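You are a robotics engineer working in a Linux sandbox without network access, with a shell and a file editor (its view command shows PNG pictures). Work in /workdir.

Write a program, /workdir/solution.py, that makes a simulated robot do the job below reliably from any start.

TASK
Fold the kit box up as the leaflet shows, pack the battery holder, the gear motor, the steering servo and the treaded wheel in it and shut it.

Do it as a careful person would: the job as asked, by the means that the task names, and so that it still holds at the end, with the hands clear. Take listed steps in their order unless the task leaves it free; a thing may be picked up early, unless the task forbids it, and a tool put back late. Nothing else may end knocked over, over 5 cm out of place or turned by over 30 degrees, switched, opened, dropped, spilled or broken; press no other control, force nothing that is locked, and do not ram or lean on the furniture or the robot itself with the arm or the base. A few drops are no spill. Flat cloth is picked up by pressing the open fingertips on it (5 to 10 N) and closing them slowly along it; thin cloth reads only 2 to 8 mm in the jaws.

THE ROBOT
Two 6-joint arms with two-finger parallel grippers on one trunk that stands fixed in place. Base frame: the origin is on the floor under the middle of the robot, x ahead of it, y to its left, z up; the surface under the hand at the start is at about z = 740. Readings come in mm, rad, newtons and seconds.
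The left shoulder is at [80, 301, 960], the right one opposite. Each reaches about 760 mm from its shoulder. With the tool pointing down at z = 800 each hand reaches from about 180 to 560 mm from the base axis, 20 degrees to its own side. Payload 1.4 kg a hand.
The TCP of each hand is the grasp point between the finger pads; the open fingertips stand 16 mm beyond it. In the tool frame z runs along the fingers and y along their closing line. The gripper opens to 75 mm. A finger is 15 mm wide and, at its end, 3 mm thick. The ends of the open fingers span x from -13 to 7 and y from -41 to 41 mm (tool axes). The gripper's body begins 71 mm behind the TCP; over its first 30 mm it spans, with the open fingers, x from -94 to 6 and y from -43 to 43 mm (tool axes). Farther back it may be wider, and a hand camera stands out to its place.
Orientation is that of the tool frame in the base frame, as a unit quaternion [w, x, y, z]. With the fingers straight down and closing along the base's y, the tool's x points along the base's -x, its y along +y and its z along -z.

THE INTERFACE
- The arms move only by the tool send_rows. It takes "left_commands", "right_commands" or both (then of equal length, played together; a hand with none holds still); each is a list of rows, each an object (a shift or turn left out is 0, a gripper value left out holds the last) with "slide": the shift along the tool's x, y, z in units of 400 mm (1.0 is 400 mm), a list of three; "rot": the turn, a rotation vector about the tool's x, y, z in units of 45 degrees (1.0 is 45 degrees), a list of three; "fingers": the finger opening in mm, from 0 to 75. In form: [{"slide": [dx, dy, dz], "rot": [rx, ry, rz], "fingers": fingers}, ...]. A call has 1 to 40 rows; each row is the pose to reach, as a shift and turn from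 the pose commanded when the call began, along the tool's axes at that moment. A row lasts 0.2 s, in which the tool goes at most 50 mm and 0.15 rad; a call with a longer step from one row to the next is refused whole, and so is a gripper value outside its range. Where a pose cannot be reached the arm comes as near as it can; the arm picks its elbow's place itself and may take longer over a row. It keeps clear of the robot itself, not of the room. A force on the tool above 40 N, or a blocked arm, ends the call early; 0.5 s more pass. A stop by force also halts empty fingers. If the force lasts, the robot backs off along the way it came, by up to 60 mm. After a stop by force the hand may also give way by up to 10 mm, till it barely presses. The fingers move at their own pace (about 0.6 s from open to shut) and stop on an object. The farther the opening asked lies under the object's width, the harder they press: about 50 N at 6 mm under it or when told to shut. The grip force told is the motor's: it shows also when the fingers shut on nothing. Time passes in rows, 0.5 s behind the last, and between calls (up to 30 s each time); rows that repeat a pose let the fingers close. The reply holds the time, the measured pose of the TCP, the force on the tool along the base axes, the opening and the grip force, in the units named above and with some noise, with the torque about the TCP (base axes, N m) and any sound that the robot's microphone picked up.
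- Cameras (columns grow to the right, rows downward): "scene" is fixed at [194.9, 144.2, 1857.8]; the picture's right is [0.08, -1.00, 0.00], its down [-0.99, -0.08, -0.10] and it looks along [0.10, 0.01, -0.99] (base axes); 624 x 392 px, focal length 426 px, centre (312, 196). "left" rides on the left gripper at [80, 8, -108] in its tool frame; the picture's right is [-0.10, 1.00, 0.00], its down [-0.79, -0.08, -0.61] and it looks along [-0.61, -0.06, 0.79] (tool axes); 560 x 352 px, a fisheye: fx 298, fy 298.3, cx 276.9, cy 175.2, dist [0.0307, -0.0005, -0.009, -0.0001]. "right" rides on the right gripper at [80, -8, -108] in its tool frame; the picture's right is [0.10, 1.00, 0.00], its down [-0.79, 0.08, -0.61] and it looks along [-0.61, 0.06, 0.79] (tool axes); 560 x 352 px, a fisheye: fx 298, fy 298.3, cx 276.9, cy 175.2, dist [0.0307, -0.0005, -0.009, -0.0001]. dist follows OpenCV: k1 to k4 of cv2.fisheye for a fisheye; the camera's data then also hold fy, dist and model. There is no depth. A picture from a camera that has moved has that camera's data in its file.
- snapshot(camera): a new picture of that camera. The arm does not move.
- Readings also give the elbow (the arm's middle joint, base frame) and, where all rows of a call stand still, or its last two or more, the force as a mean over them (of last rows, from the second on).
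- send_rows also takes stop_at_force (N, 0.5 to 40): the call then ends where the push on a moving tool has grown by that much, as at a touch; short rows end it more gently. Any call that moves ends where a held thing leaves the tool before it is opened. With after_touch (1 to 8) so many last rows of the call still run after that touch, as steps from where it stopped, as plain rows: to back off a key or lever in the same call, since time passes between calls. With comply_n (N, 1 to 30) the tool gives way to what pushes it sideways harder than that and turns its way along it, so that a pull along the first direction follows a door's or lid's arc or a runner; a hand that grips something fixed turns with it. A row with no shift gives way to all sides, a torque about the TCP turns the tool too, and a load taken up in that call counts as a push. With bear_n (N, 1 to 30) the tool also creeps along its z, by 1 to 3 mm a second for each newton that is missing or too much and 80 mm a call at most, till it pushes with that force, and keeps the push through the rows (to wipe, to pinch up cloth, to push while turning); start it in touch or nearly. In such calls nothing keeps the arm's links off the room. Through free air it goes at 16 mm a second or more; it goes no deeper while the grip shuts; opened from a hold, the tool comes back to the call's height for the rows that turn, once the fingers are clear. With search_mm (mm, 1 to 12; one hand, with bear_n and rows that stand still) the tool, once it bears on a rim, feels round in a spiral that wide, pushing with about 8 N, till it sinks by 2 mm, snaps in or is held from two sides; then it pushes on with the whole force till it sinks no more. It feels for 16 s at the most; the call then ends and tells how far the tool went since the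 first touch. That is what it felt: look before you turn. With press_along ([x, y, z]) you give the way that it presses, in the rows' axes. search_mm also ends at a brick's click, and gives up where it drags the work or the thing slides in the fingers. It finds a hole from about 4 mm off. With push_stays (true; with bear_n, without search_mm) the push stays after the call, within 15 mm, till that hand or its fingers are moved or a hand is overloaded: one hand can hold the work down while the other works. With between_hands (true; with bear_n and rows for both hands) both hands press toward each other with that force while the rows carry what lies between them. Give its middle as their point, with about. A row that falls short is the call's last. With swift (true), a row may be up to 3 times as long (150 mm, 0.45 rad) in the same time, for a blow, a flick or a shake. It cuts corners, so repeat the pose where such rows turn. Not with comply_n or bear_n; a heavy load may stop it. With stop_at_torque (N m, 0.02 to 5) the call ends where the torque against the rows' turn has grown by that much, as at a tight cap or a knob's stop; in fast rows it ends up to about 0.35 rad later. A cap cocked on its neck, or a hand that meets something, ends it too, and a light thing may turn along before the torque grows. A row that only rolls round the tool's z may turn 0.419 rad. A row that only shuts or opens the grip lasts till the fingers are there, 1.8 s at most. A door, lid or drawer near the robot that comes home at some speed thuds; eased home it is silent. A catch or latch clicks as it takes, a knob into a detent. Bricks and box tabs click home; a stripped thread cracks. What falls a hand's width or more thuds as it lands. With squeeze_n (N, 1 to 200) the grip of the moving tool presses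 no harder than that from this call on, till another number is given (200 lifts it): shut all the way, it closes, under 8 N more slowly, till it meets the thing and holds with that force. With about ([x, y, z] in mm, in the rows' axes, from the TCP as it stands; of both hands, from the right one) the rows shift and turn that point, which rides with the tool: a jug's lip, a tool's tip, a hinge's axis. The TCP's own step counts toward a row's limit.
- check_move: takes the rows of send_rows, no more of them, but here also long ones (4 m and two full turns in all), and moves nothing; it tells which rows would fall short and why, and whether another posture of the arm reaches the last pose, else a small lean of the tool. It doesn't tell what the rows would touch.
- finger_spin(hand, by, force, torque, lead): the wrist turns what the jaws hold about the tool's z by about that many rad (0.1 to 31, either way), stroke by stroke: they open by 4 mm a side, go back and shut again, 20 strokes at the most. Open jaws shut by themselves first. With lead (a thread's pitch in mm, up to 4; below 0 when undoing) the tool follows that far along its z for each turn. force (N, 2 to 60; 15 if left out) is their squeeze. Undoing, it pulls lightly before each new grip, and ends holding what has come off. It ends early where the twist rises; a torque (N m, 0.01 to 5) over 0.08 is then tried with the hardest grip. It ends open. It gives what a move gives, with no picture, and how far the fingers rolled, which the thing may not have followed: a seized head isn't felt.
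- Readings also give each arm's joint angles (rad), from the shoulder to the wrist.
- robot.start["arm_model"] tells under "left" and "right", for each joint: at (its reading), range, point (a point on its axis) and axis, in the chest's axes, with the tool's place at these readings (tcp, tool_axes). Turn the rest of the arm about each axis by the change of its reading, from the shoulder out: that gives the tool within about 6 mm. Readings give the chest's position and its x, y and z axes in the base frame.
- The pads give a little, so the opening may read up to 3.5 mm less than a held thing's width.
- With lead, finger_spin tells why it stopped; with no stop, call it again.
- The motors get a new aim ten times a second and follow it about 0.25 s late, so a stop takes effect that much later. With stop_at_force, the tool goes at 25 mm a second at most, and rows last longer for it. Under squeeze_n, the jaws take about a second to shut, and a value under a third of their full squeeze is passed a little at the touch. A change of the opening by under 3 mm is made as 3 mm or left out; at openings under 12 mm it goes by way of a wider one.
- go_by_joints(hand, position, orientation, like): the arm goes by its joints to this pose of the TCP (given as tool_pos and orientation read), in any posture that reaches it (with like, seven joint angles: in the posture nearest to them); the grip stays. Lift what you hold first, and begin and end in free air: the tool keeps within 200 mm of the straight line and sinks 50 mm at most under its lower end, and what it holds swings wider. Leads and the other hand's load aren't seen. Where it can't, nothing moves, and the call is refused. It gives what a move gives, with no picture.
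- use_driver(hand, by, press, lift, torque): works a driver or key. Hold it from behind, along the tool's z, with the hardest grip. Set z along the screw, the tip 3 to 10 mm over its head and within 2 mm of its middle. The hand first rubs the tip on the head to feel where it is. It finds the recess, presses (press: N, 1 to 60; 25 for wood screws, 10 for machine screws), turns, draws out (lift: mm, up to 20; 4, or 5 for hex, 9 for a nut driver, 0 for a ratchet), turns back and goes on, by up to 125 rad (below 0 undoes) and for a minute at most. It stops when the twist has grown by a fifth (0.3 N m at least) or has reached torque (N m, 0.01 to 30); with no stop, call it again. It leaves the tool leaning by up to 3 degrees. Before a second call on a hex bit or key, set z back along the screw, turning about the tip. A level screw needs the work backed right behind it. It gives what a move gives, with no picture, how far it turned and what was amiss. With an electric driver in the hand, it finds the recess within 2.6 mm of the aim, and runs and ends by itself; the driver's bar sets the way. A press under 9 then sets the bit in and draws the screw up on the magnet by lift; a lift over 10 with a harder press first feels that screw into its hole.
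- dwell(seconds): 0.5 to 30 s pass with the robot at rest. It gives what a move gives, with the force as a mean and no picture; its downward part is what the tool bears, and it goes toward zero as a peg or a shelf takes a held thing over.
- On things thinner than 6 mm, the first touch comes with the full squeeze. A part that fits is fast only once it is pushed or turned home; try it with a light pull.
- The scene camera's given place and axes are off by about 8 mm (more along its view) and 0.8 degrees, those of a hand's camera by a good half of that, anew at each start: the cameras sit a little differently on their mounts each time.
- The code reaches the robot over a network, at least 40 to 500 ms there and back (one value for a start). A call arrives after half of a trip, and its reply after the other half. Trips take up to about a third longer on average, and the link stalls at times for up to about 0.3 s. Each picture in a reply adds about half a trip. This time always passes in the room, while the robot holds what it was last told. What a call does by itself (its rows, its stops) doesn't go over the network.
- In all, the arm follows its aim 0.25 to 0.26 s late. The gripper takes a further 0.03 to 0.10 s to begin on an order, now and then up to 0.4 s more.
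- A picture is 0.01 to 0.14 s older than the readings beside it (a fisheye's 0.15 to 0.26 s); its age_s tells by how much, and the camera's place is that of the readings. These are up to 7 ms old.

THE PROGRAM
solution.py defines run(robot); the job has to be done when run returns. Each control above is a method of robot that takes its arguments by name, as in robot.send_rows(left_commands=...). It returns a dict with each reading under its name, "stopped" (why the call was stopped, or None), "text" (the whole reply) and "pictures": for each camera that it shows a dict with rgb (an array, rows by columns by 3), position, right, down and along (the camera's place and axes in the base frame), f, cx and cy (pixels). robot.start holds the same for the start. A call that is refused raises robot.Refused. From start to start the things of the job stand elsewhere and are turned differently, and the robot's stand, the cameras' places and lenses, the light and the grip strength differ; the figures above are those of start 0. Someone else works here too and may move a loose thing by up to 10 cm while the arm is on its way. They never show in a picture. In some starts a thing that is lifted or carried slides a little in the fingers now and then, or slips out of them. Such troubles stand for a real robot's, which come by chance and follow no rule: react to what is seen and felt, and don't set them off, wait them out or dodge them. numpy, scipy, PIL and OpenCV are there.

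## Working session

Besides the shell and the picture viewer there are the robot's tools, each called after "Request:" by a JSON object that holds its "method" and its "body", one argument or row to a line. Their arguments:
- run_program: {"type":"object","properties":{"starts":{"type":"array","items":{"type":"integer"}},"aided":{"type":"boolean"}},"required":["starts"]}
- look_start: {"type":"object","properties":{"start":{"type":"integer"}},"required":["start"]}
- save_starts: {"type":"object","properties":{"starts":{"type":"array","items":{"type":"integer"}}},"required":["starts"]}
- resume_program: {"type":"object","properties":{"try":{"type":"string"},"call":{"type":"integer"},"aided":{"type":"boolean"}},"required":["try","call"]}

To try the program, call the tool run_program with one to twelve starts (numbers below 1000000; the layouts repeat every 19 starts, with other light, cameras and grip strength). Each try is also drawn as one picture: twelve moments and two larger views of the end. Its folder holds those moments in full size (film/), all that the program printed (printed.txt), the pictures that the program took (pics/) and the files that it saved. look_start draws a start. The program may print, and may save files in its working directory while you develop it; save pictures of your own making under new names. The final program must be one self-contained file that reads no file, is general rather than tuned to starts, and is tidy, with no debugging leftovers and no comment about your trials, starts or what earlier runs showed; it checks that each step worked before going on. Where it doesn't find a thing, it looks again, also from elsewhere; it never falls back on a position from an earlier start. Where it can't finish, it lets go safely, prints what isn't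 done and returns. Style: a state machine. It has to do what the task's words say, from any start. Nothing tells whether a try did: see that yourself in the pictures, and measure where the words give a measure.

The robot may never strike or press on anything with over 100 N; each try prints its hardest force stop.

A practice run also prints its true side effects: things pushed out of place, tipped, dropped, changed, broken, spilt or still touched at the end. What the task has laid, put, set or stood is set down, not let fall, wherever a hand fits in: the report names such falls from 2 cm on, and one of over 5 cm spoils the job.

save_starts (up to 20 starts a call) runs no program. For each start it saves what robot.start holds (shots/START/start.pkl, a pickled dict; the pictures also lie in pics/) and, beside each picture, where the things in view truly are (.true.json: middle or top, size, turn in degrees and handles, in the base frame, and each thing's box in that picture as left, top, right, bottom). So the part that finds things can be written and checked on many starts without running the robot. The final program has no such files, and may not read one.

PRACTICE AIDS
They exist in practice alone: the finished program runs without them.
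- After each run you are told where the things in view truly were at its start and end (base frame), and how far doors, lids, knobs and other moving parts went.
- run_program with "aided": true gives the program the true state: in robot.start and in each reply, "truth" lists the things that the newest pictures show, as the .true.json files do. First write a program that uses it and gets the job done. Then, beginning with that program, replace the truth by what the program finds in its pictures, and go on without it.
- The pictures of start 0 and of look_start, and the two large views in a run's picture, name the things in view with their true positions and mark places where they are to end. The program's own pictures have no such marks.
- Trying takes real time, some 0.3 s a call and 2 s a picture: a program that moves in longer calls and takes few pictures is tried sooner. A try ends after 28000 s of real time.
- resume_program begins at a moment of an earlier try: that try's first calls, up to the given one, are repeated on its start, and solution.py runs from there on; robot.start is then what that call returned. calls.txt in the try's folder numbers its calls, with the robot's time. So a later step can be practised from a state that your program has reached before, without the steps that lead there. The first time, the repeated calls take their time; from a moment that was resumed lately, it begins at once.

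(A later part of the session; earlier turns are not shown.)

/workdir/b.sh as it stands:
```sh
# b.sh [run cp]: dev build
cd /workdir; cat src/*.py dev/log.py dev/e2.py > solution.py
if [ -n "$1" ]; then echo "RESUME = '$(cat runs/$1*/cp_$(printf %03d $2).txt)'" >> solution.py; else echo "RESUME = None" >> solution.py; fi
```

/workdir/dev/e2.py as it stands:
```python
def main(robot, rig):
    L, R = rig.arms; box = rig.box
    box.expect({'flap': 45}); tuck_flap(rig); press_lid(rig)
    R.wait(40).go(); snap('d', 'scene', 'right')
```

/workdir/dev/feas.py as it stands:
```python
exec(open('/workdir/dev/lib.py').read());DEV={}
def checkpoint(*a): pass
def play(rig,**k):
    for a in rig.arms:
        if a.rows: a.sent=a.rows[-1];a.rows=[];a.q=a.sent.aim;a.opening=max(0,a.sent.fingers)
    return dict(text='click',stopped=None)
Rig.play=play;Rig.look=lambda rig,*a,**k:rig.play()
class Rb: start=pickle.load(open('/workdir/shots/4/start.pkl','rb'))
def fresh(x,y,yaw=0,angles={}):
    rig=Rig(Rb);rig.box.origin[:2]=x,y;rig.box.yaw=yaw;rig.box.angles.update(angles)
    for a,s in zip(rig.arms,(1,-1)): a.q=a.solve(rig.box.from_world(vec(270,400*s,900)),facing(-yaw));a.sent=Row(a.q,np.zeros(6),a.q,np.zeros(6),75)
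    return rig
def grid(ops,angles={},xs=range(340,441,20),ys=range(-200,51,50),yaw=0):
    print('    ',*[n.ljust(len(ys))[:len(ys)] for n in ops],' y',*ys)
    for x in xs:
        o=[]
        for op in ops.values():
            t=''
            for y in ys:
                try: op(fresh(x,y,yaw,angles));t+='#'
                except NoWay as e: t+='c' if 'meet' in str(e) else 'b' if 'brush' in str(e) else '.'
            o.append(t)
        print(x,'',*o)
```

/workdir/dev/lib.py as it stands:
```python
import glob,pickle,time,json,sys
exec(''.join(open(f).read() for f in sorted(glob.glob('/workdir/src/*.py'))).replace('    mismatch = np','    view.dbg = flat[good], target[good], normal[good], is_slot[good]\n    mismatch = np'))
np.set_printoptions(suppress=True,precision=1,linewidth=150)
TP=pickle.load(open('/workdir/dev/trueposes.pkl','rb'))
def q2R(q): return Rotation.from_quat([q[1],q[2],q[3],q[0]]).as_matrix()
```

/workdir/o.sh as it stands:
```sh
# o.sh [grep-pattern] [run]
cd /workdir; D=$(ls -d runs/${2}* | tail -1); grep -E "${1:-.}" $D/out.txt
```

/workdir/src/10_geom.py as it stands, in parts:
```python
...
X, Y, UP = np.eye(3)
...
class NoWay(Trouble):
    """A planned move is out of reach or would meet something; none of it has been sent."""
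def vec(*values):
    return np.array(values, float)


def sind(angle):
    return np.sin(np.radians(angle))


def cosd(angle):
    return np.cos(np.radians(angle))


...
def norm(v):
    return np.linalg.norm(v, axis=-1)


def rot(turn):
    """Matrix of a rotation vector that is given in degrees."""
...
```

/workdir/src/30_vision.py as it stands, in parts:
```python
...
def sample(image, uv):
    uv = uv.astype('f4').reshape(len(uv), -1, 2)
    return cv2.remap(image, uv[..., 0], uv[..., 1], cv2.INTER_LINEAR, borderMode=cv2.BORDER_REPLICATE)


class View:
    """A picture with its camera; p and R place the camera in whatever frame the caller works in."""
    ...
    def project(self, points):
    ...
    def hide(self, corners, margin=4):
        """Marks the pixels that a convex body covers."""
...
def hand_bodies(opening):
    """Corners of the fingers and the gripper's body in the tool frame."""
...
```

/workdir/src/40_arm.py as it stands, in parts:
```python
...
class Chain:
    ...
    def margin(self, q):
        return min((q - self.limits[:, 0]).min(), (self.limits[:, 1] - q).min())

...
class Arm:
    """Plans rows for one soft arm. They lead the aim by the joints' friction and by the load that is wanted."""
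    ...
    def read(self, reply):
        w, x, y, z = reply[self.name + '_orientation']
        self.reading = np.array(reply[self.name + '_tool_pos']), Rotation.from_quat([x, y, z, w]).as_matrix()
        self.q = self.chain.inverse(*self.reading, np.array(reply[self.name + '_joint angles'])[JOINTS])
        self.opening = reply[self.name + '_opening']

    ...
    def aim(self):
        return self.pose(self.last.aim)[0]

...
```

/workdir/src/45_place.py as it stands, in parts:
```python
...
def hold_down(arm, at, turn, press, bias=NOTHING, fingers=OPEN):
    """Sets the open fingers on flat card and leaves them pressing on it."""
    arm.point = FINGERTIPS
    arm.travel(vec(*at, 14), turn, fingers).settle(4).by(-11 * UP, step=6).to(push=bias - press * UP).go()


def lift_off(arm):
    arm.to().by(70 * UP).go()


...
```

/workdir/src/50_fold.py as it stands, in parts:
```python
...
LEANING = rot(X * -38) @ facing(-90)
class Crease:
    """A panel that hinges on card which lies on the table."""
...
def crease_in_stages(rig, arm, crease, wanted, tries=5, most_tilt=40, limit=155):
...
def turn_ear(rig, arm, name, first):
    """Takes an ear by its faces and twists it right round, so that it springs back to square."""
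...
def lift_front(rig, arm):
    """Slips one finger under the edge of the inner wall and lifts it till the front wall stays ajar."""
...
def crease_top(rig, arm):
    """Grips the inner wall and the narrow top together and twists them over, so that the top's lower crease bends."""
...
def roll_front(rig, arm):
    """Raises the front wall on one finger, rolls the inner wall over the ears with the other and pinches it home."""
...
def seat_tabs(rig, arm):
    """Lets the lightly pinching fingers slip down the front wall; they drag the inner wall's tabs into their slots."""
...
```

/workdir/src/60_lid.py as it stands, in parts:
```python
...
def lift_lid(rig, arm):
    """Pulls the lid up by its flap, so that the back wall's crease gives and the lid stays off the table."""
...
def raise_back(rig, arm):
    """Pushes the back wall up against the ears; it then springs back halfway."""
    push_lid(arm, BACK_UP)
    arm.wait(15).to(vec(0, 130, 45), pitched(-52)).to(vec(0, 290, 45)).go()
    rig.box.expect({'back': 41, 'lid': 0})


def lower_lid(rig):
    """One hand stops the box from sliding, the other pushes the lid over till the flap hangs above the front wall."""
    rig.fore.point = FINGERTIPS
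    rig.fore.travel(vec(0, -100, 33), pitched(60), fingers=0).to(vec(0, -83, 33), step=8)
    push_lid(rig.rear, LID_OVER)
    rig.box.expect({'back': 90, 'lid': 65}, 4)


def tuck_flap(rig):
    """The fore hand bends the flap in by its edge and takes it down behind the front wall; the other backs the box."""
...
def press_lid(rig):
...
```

View /workdir/view/b.png

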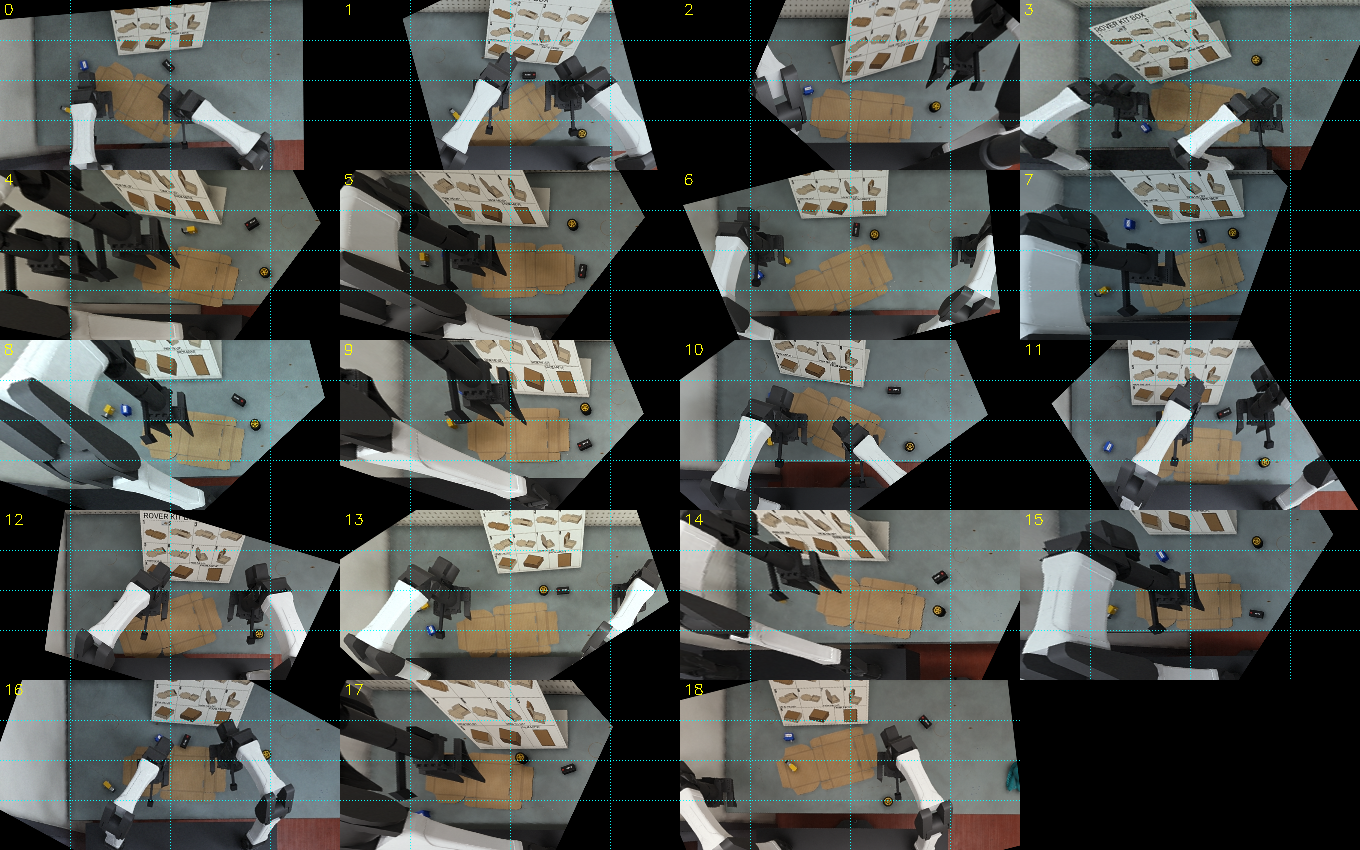

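```bash
cd /workdir && nproc && cat > dev/t19.py <<'E'
exec(open('/workdir/dev/feas.py').read())
from multiprocessing import Pool
def snap(*a): pass
_add=Arm.add
def add(s,aim,load,fingers):
    if s.chain.margin(aim)<.06: raise NoWay('joint')
    if aim[2]<np.radians(45 if norm(load[:3])>14 else 25): raise NoWay('elbow')
    _add(s,aim,load,fingers)
Arm.add=add
S={'side-':86,'side+':86};F=dict.fromkeys(('side-', 'side+', 'front ear-', 'front ear+', 'front', 'top', 'inner'), 90.);E={**F,'back ear-':93,'back ear+':93};W={**E,'flap':55,'wing+':102,'wing-':102}
def side(n,w,y):
    s=1 if n=='+' else -1
    return lambda rig: crease_in_stages(rig,rig.arms[w],Crease(rig.box,'side'+n,(86.5*s,y),X*s,47.5,90-180*(w==0)),83,4,38+2*s,170)
def inner(rig): crease_in_stages(rig,rig.fore,Crease(rig.box,'inner',(-25,-136.6),-Y,44,0),15,1)
def ears(rig):
    hold_down(rig.rear,(0,150),LEANING,25)
    for n in '-+': turn_ear(rig,rig.fore,'front ear'+n,12)
def front(rig):
    L,R=rig.arms
    hold_down(L,(0,25),LEANING,25,-4*Y);lift_front(rig,R);crease_top(rig,R);lift_off(L);hold_down(L,(0,30),LEANING,25,-4*Y);roll_front(rig,R);seat_tabs(rig,R)
def bears(rig):
    hold_down(rig.rear,(0,265),LEANING,22)
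    for n in '-+': turn_ear(rig,rig.fore,'back ear'+n,20)
def wings(rig):
    L=rig.rear
    crease_in_stages(rig, L, Crease(rig.box, 'flap', (20, 282.5), Y, 38.7, 0), 50, 2, 38, 110)
    for name, at, out in ('wing+', (82.5, 220), X), ('wing-', (-82.5, 220), -X): crease_in_stages(rig, L, Crease(rig.box, name, at, out, 38.7, -90), 90, 2, 38, 178)
def lid(rig):
    L,R=rig.arms;lift_lid(rig,L);raise_back(rig,L);lift_off(R);lower_lid(rig);tuck_flap(rig);press_lid(rig)
ops={'s-R':(side('-',1,-50),{}),'s+R':(side('+',1,-20),{}),'inner':(inner,S),'ears':(ears,S),'front':(front,{**S,'front ear-':90,'front ear+':90,'inner':22}),'bears':(bears,F),'wings':(wings,E),'lid':(lid,W)}
def one(a):
    k,x,y,yaw=a
    try: ops[k][0](fresh(x,y,yaw,ops[k][1]));return '#'
    except NoWay as e: e=str(e);return 'c' if 'meet' in e else 'b' if 'brush' in e else 'e' if 'elbow' in e else 'j' if 'joint' in e else '.'
def show(keys,yaws,xs=range(320,461,20),ys=range(-240,41,40)):
  with Pool(8) as P:
    for yaw in yaws:
        print('%3d '%yaw,*[k.ljust(len(ys)) for k in keys])
        for x in xs: print(x,'',*[''.join(P.map(one,[(k,x,y,yaw) for y in ys])) for k in keys])
if sys.argv[0].endswith('t19.py'): show(list(ops),(-15,0,15))
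E
time OMP_NUM_THREADS=1 python3 dev/t19.py
```

```text
2
-15  s-R      s+R      inner    ears     front    bears    wings    lid     
320  cccccccj ######## cccccccc jjjjjjjj jjjccccj jjjjjjjj eej####j jccccccc
340  cccccccc #######e cccccccc ccccjjjj jjjcjjjj jjjjjjjj eeej##jj jjjccccc
360  cccc#### #######e ######cc ####jjjj e##jjjjj jjjjjjjj eeeej#jj jjjjjjjj
380  ######## ######e. #######j ####jjjj .#jjjjjj jjjjjjjj .eeeejjj .jjjjjjj
400  #######e #####e.. #######j ####jjjj .#jjjjjj #jjjjjjj ..eeeejj .jjjjjjj
420  #######j ####ee.. ######jj ####jjjj ..jjjjj. #jjjjjj. ...eeejj ..jjjjjj
440  ######je ###ee... ######jj e####jjj ..ejjjjj jjjjjjj. .....eee ....jjj.
460  ####jjje eee..... #####jjj .e###jjj ...jjjjj ejjjjjj. ........ ........
  0  s-R      s+R      inner    ears     front    bears    wings    lid     
320  cccccccj cc#####e ######cc ccccccjj jccccccc cccccccj jjjjjjcc #####ccc
340  cccccccc #######. ######## ######jj j###jjjj ##jjjjjj jj#ccccc j######j
360  ccccc### ######e. ######## #######j j###jjjj ###jjjjj ej#####c j######j
380  c######j #####ee. ######## #######j jj##jjjj ###jjjjj ejj##### jj#####j
400  ######jj #####e.. #######j #######j jj##jjjj ###jjjjj eee##### jjj###jj
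420  #####jjj ####e... #######j ######jj .j##jjjj ##jjjjjj eeee#### jjjj##jj
440  ####jjjj ##ee.... ######jj #####jjj .j##jjjj jjjjjjjj eeeeej## jjjjj#jj
460  ##jjjjje eee..... ######je jjjjjjjj ..j#jjjj jjjjjjjj .eeeeejj .jjjjjjj
 15  s-R      s+R      inner    ears     front    bears    wings    lid     
320  cccccccc jcc####e ######## #ccccccc jjjccccc cccccccc cccccccc jjccjjjj
340  cccccccc jc####e. ######## ####cc## .jjcccjj cccccccc cccccccc jjcccjjj
360  cccc###j jj####e. ######## #######j .jjj##jj #ccc#jjj jjjjjccc jjjccjjj
380  ######jj jj###e.. ######## ######jj ..jj##jj ####jjjj jj#ccccc jjjjcjjj
400  #####jjj jj##ee.. ######## #####jjj ....j#jj ###jjjjj jjj##### jjjj####
420  ####jjjj ..#ee... #######e ####jjjj ......jj ##jjjjjj jjj##### jjjjj###
440  ###jjjjj ..ee.... #######e ##jjjjjj e....... #jjjjjjj jjjj#### jjjjjj#.
460  #jjjjjje ..e..... ######ee jjjjjjjj ........ jjjjjj.j ejjj#### jjjjj.ee
real	3m0.638s
user	5m45.451s
sys	0m6.243s
```

```bash
cd /workdir
python3 - <<'E'
import cv2,numpy as np,json,glob
C={}
for f in glob.glob('shots/*/pics/000_[lr]*.true.json'):
    for t in json.load(open(f))['things']:
        if not t['name'].startswith('kit') and 'box' in t:
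            l,u,r,b=t['box']
            if l>3 and u>3 and r<556 and b<300: C.setdefault(t['name'],[]).append(((r-l)*(b-u),f,t['box']))
rows=[]
for n in ('battery holder','gear motor','steering servo','treaded wheel'):
    ims=[]
    for a,f,(l,u,r,b) in sorted(C[n])[::-1][:6]:
        im=cv2.imread(f.replace('.true.json','.png'));c=cv2.getRectSubPix(im,(80,80),((l+r)/2,(u+b)/2))[::-1,::-1]
        ims.append(cv2.resize(c,(200,200),interpolation=cv2.INTER_CUBIC))
    while len(ims)<6: ims.append(ims[0]*0)
    rows.append(np.hstack(ims))
cv2.imwrite('view/b.png',np.vstack(rows));print({k:len(v) for k,v in C.items()})
E
```

```text
{'battery holder': 27, 'treaded wheel': 22, 'gear motor': 26, 'steering servo': 29}
```

View /workdir/view/b.png

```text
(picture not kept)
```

```bash
cd /workdir && cat > src/35_table.py <<'E'
# ---------------------------------------------------------------- the table and the parts

TABLE_HEIGHT, CELL = 740., 4.
GRID = np.stack(np.meshgrid(np.arange(152, 880, CELL), np.arange(-780, 780, CELL), TABLE_HEIGHT, indexing='ij'), -1)[:, :, 0]


def ramp(value, none, full):
    return np.clip((value - none) / (full - none), 0, 1).astype('f4')


class Colours:
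    """How much each pixel of a view, placed in the base frame, has each colour; the table's own grey is the measure."""

    def __init__(self, view):
        self.view, self.cells = view, view.project(GRID)
        r, g, b = np.log(cv2.GaussianBlur(view.rgb.astype('f4'), (0, 0), .7) + 6).transpose(2, 0, 1)
        tone = np.dstack([g, r - g, g - b])
        seen = sample(tone, self.cells)[(sample(view.hidden, self.cells) == 0) & (norm(GRID[..., :2] - [420, 0]) < 480)
                                        & (abs(GRID[..., 0] - 430) < 200)]
        grey = seen[(seen[:, 0] > 3.9) & (abs(seen[:, 1] + .15) < .2) & (abs(seen[:, 2]) < .25)]
        tone -= np.median(np.vstack([grey, [[4.8, -.1, 0]] * 30]), 0)
        light, red, yellow = tone.transpose(2, 0, 1)
        tint = cv2.GaussianBlur(tone[..., 1:], (0, 0), 1.5)
        self.maps = {
            'table': ramp(norm(tint), .09, .05) * ramp(light, -1, -.8) * ramp(light, .5, .35),
            'card': ramp(red, .15, .25) * ramp(red - yellow, .3, .15) * ramp(yellow, .2, .3) * ramp(yellow, .95, .75),
            'black': ramp(light, -.45, -.95) * ramp(abs(yellow), .6, .35),
            'yellow': ramp(yellow - red / 2, .35, .75),
            'blue': ramp(yellow, -.2, -.6),
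            'red': ramp(red - yellow, .25, .6)}

    def from_above(self, colour):
        return sample(self.maps[colour] * (1 - self.view.hidden), self.cells)


def block(x0, x1, y0, y1, z0=0., z1=18.5):
    return np.array(list(product((x0, x1), (y0, y1), (z0, z1))), float)


def drum(radius, z0=0., z1=18.):
    return np.array([(radius * cosd(a), radius * sind(a), z) for a in range(0, 360, 24) for z in (z0, z1)])


# Each kind has the colour to search for, and marks: colours that fill bodies, and how far they have to stand out.
Kind = namedtuple('Kind', 'name length width colour marks')
KINDS = [
    Kind('battery holder', 64, 32, 'black', [(['black', 'red'], [block(-32, 32, -16, 16)], .5),
                                            (['red'], [block(-25, -17, -4, 4, 18)], .08)]),
    Kind('gear motor', 65, 22, 'yellow', [(['yellow'], [block(-4.5, 32.5, -11, 11)], .5),
                                         (['black'], [block(-32.5, -27, -10, 10, 1, 17)], .05)]),
    Kind('steering servo', 54, 37, 'blue', [(['blue'], [block(-20, 20, -17.5, 17.5), block(-27, 27, 9, 11.5)], .45)]),
    Kind('treaded wheel', 50, 50, 'yellow', [(['black', 'yellow'], [drum(25)], .5), (['yellow'], [drum(17, 17)], .25)]),
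]
Sighting = namedtuple('Sighting', 'at yaw score')


def contrasts(colours, kind, pose, base):
    """How far each mark stands out from its surroundings, if the part lies at this pose (x, y, yaw)."""
    view, R, at = colours.view, rot(UP * pose[2]), vec(*pose[:2], base)
    corners = view.project(block(-45, 45, -45, 45) + at)
    low = np.maximum(corners.min(0).astype(int), 0)
    window = tuple(slice(a, max(a + 1, b)) for a, b in zip(low[::-1], corners.max(0).astype(int)[::-1]))
    shown, found = 1. - view.hidden[window], []

    def cover(bodies):
        mask = np.zeros(shown.shape, 'u1')
        for body in bodies if shown.size else ():
            hull = cv2.convexHull(((view.project(body @ R.T + at) - low) * 16).astype('i4'))
            cv2.fillConvexPoly(mask, hull, 255, cv2.LINE_AA, 4)
        return mask / 255

    for names, bodies, _ in kind.marks:
        colour = np.minimum(sum(colours.maps[name][window] for name in names), 1)
        inside = cover(bodies)
        rim = cover([b + (b - b.mean(0)) / np.ptp(b, axis=0) * [10, 10, 0] for b in bodies]) - inside
        if (inside * shown).sum() < .7 * inside.sum() + 1:
            return np.zeros(len(kind.marks))
        found.append(np.subtract(*[(colour * mask * shown).sum() / ((mask * shown).sum() + 1e-6) for mask in (inside, rim)]))
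    return np.array(found)


def fit_part(colours, kind, seed, base):
    weights = [1, .25][:len(kind.marks)]

    def score(pose):
        return contrasts(colours, kind, pose, base) @ weights

    def climb(pose, sizes):
        best = score(pose)
        for size in sizes:
            for move in np.vstack([np.eye(3), -np.eye(3)]) * [size, size, 2.5 * size]:
                while (value := score(pose + move)) > best:
                    pose, best = pose + move, value
        return pose

    middle = kind.marks[0][1][0].mean(0)
    starts = [climb(vec(*(seed - rot(UP * yaw) @ middle)[:2], yaw), [4]) for yaw in range(0, 360, 30)]
    pose = max((climb(pose, [3, 1.5, .7, .4]) for pose in sorted(starts, key=score)[-3:]), key=score)
    if all(contrasts(colours, kind, pose, base) > [least for _, _, least in kind.marks]):
        return Sighting(vec(*pose[:2], base), pose[2], score(pose))


def find_part(colours, kind, near=None, within=np.inf, base=TABLE_HEIGHT):
    """The best sighting of a part in a view, or None."""
    mask = cv2.morphologyEx((colours.from_above(kind.colour) > .4).astype('u1'), cv2.MORPH_CLOSE, np.ones((3, 3)))
    _, _, stats, centres = cv2.connectedComponentsWithStats(mask)
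    sightings = []
    for area, (column, row) in zip(stats[1:, cv2.CC_STAT_AREA] * CELL ** 2, centres[1:]):
        seed = GRID[round(row), round(column)]
        seed = seed + (colours.view.p - seed) * (base + 12 - seed[2]) / (colours.view.p[2] - seed[2])
        if 400 < area < 6000 and (near is None or norm((seed - near)[:2]) < within):
            sightings.append(fit_part(colours, kind, seed, base))
    return max(filter(None, sightings), key=lambda s: s.score, default=None)


E
cat > dev/t20.py <<'E'
exec(open('/workdir/dev/lib.py').read())
ims=[];t0=time.time();R={k.name:[] for k in KINDS}
for s in range(19):
    st=pickle.load(open(f'/workdir/shots/{s}/start.pkl','rb'))
    T={t['name']:t for c in('scene','left','right') for t in json.load(open(f'/workdir/shots/{s}/pics/000_{c}.true.json'))['things']}
    for c in 'scene','left','right':
        v=View(st['pictures'][c])
        if c!='scene':
            p,Q=np.array(st[c+'_tool_pos']),q2R(st[c+'_orientation'])
            for b in hand_bodies(75): v.hide(p+b@Q.T,8)
        C=Colours(v)
        if c=='scene':
            im=np.dstack([C.from_above('blue')+C.from_above('black')*.5,C.from_above('table')*.6+C.from_above('yellow'),C.from_above('card')*.7+C.from_above('yellow')])
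            ims.append((np.clip(im,0,1)*255).astype('u1')[::-1,::-1])
        for k in KINDS:
            f=find_part(C,k)
            if f and k.name in T:
                t=T[k.name];d=norm((f.at-t['centre'])[:2])
                R[k.name].append('%d%s%s:%d/%d/%d'%(s,c[0],'!' if d>70 else '',d,(f.yaw-t['yaw']+90)%360-90,f.score*100))
for k in R: print(k,*R[k])
print(time.time()-t0);ims.append(ims[0]*0)
cv2.imwrite('/workdir/view/b.png',np.vstack([np.hstack(ims[i:i+4]) for i in range(0,20,4)]))
E
OMP_NUM_THREADS=1 python3 dev/t20.py
```

```text
battery holder 0s:5/184/84 0l:49/183/67 0r:12/186/87 1s:6/180/85 1r:25/185/84 3l!:105/175/89 3r:7/178/85 4s:13/177/88 4l:67/184/69 5s:6/181/97 5r:17/185/90 6s:17/182/91 6l:39/176/87 6r:19/175/88 7s:10/180/90 7l!:84/184/72 7r:1/182/97 8s:11/179/88 9s:6/181/95 9l:14/183/78 9r:13/179/96 10s:15/179/95 10l:4/183/79 11s:18/182/88 11l:11/180/89 11r:7/176/96 12l:42/186/81 13s:20/178/85 13l:12/176/86 13r:18/175/96 14s:40/188/83 14r:37/178/92 15s:22/180/95 15r:17/180/96 16s:40/178/82 17s:18/179/96 17r:22/183/90 18s:14/178/85
gear motor 0l:3/175/84 1s:12/180/75 1l:7/180/90 1r:9/179/65 2l:11/181/89 4s:7/175/68 4l!:416/176/75 5s:17/174/68 5l:18/184/78 5r:67/196/72 6s:15/181/64 6l:13/183/91 7s:12/175/63 7l:23/177/91 8s:30/184/62 8r:40/179/66 9s:12/176/59 9r:10/170/67 10s:22/156/57 10l:3/176/89 10r!:85/171/83 11l:10/180/82 11r:26/180/83 12l:23/179/86 13l:15/185/90 14r:33/182/65 15s:40/195/57 15l:5/177/87 16s:33/181/74 16l:14/182/84 17l:40/191/77 18s:13/182/78 18r:26/179/86
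steering servo 0s:18/6/50 0r:14/191/56 1l:5/1/58 1r:14/-3/52 2s:16/0/55 2l:16/182/58 2r:19/0/54 3l:33/0/61 4r:15/7/59 5r:48/0/67 6l:20/0/67 7s:12/2/57 7r:21/190/62 8s:27/9/52 8l:14/132/47 8r:36/201/54 9r:18/-18/54 10r!:90/-70/57 11s:4/1/57 11l:9/-1/63 12r:53/7/53 13s:11/3/53 13l:7/1/68 14r:37/-5/52 15s:41/5/58 15l:20/0/54 16l:18/1/52 17s:45/157/45 18s:14/0/45 18r:37/0/63
treaded wheel 0r:2/62/95 2s:19/266/87 2r:26/214/102 3s:16/269/79 4s:9/112/98 4l:39/-52/85 4r:20/209/99 5s:6/107/97 5l:54/-65/89 6s:17/267/90 6l:43/133/89 6r:15/102/98 7s:8/129/98 8s:10/228/96 8r:13/7/105 9s:5/-62/100 9l:7/-80/88 10s:15/13/68 10r:21/241/100 11s:22/70/83 12s:17/169/66 12r:23/174/101 13s:18/-79/83 13l:12/202/97 13r:20/-59/100 14s:38/53/81 14r:29/-83/103 15s:32/-65/96 16l:48/155/76 16r:23/23/99 17s:22/-14/79 17r:18/103/81 18s:11/228/70
20.372905731201172
```

View /workdir/view/b.png

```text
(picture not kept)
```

```bash
cd /workdir && wc -l src/*.py dev/log.py dev/e2.py b.sh o.sh p.sh && cat src/10_geom.py src/20_model.py
```

```text
   73 src/10_geom.py
   99 src/20_model.py
  186 src/30_vision.py
  115 src/35_table.py
  378 src/40_arm.py
   67 src/45_place.py
  222 src/50_fold.py
  115 src/60_lid.py
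   84 dev/log.py
    4 dev/e2.py
    3 b.sh
    2 o.sh
    2 p.sh
 1350 total
"""Folds a mailer box from its flat blank, packs four parts in it and shuts it.

The arms work in the box's frame: its origin is the middle of the box's floor on the table, y runs toward
the lid and x away from the robot. Lengths are in mm, forces in N and crease angles in degrees.
"""
import re
from collections import namedtuple
from functools import cached_property
from itertools import product

import cv2
import numpy as np
from scipy.linalg import block_diag
from scipy.optimize import least_squares
from scipy.spatial.transform import Rotation

X, Y, UP = np.eye(3)
DOWN = np.diag([-1., 1., -1.])
NOTHING = np.zeros(3)


class Trouble(Exception):
    """A step did not work out."""


class NoWay(Trouble):
    """A planned move is out of reach or would meet something; none of it has been sent."""


def vec(*values):
    return np.array(values, float)


def sind(angle):
    return np.sin(np.radians(angle))


def cosd(angle):
    return np.cos(np.radians(angle))


def atand(y, x):
    return np.degrees(np.arctan2(y, x))


def norm(v):
    return np.linalg.norm(v, axis=-1)


def rot(turn):
    """Matrix of a rotation vector that is given in degrees."""
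    angle = np.sqrt(np.dot(turn, turn))
    if angle < 1e-10:
        return np.eye(3)
    x, y, z = np.asarray(turn) / angle
    K = np.array([[0, -z, y], [z, 0, -x], [-y, x, 0]])
    return np.eye(3) + sind(angle) * K + (1 - cosd(angle)) * K @ K


def unrot(R):
    return np.degrees(Rotation.from_matrix(R).as_rotvec())


def nearest_rotation(columns):
    u, _, v = np.linalg.svd(np.array(columns, float).T)
    return u @ v


def steps(start, end, size):
    """Evenly spaced values after start, up to and including end."""
    return np.linspace(start, end, int(abs(end - start) / size) + 2)[1:]


# ---------------------------------------------------------------- the box

def _mirrored(half):
    return half + [(-x, y) for x, y in half[::-1]]


# name: (parent, a point of the crease, direction away from it, outline), as the blank lies flat
PANELS = {
    'floor': (None, (0, 0), (0, 0), _mirrored([(86.5, -81.6), (86.5, 81.6)])),
    'front': ('floor', (0, -81.6), (0, -1), _mirrored([(86.5, -129.5), (86.5, -81.6)])),
    'top': ('front', (0, -129.5), (0, -1), _mirrored([(83, -136.6), (83, -129.5)])),
    'inner': ('top', (0, -136.6), (0, -1), _mirrored([(30, -180.5), (32, -183.5), (62, -183.5), (64, -180.5),
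                                                      (81, -180.5), (83, -136.6)])),
    'back': ('floor', (0, 81.6), (0, 1), _mirrored([(86.5, 81.6), (86.5, 129.5)])),
    'lid': ('back', (0, 129.5), (0, 1), _mirrored([(82.5, 129.5), (82.5, 282.5)])),
    'flap': ('lid', (0, 282.5), (0, 1), _mirrored([(75.7, 282.5), (65.7, 321.5)])),
}
for _s, _n in ((1, '+'), (-1, '-')):
    for _name, _parent, _at, _out, _outline in (
            ('side', 'floor', (86.5, 0), (1, 0), [(86.5, -78.2), (134, -78.2), (134, 78.2), (86.5, 78.2)]),
            ('front ear', 'side' + _n, (110, -78.2), (0, -1),
             [(88.5, -78.2), (88.5, -136.5), (121.5, -136.5), (131.8, -117.5), (131.8, -78.2)]),
            ('back ear', 'side' + _n, (110, 78.2), (0, 1),
             [(88.5, 78.2), (131.8, 78.2), (131.8, 115), (121.5, 133.4), (88.5, 133.4)]),
            ('wing', 'lid', (82.5, 215), (1, 0),
             [(82.5, 135), (95, 140.5), (110, 155.7), (121, 181), (121, 260), (82.5, 274.7)])):
        PANELS[_name + _n] = (_parent, (_s * _at[0], _at[1]), (_s * _out[0], _out[1]),
                              [(_s * x, y) for x, y in _outline[::_s]])
NAMES = list(PANELS)
SLOT = [(29.3, -76.1), (29.3, -71.8), (65.3, -71.8), (65.3, -76.1)]


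def panel_frames(angles):
    """Turn and shift of each panel, from the flat blank to the box with these crease angles."""
    frames = {}
    for name, (parent, at, out, _) in PANELS.items():
        if parent is None:
            frames[name] = np.eye(3), np.zeros(3)
            continue
        R, t = frames[parent]
        pivot = np.array([*at, 1.5])
        Q = rot(vec(out[1], -out[0], 0) * angles.get(name, 0))
        frames[name] = R @ Q, t + R @ (pivot - Q @ pivot)
    return frames


def _rim_points(outlines, spacing):
    """Points along outlines, with their outward normals (none at a corner) and the number of their outline."""
    points, normals, owner = [], [], []
    for i, outline in enumerate(outlines):
        for a, b in zip(np.array(outline, float), np.roll(outline, -1, 0)):
            length = norm(b - a)
            n = max(1, round(length / spacing))
            for k in range(n):
                points.append([*(a + (b - a) * k / n), 1.5])
                normals.append(np.array([b[1] - a[1], a[0] - b[0], 0]) / length * (k > 0))
                owner.append(i)
    return np.array(points), np.array(normals), np.array(owner)


RIM, RIM_OUT, RIM_PANEL = _rim_points([PANELS[name][3] for name in NAMES], 4)
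SLOT_RIM, SLOT_OUT, _ = _rim_points([[(s * x, y) for x, y in SLOT[::s]] for s in (1, -1)], 1.5)


def folded(angles, points=RIM, owner=RIM_PANEL):
    frames = panel_frames(angles)
    R = np.array([frames[n][0] for n in NAMES])[owner]
    return np.einsum('nij,nj->ni', R, points) + np.array([frames[n][1] for n in NAMES])[owner]


def sprung_back(angle):
    """Where a crease comes to rest after it has been bent this far."""
    return max(0., .57 * (angle - 12.5))


class Box:
    """What is known of the box: its place, its crease angles and how sure these are."""

    def __init__(self):
        self.origin, self.yaw, self.mirror = vec(0, 0, 740), 0., 1
        self.angles = dict.fromkeys(NAMES[1:], 0.)
        self.doubt = {}

    @property
    def axes(self):
        """A box whose lid lies to the right has a mirrored frame, so the same moves serve with the arms swapped."""
        return rot(UP * self.yaw) * [self.mirror, 1, 1]

    def to_world(self, points):
        return points @ self.axes.T + self.origin

    def from_world(self, points):
        return (points - self.origin) @ self.axes

    def expect(self, angles, doubt=8.):
        self.angles.update(angles)
        self.doubt.update(dict.fromkeys(angles, doubt))
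```

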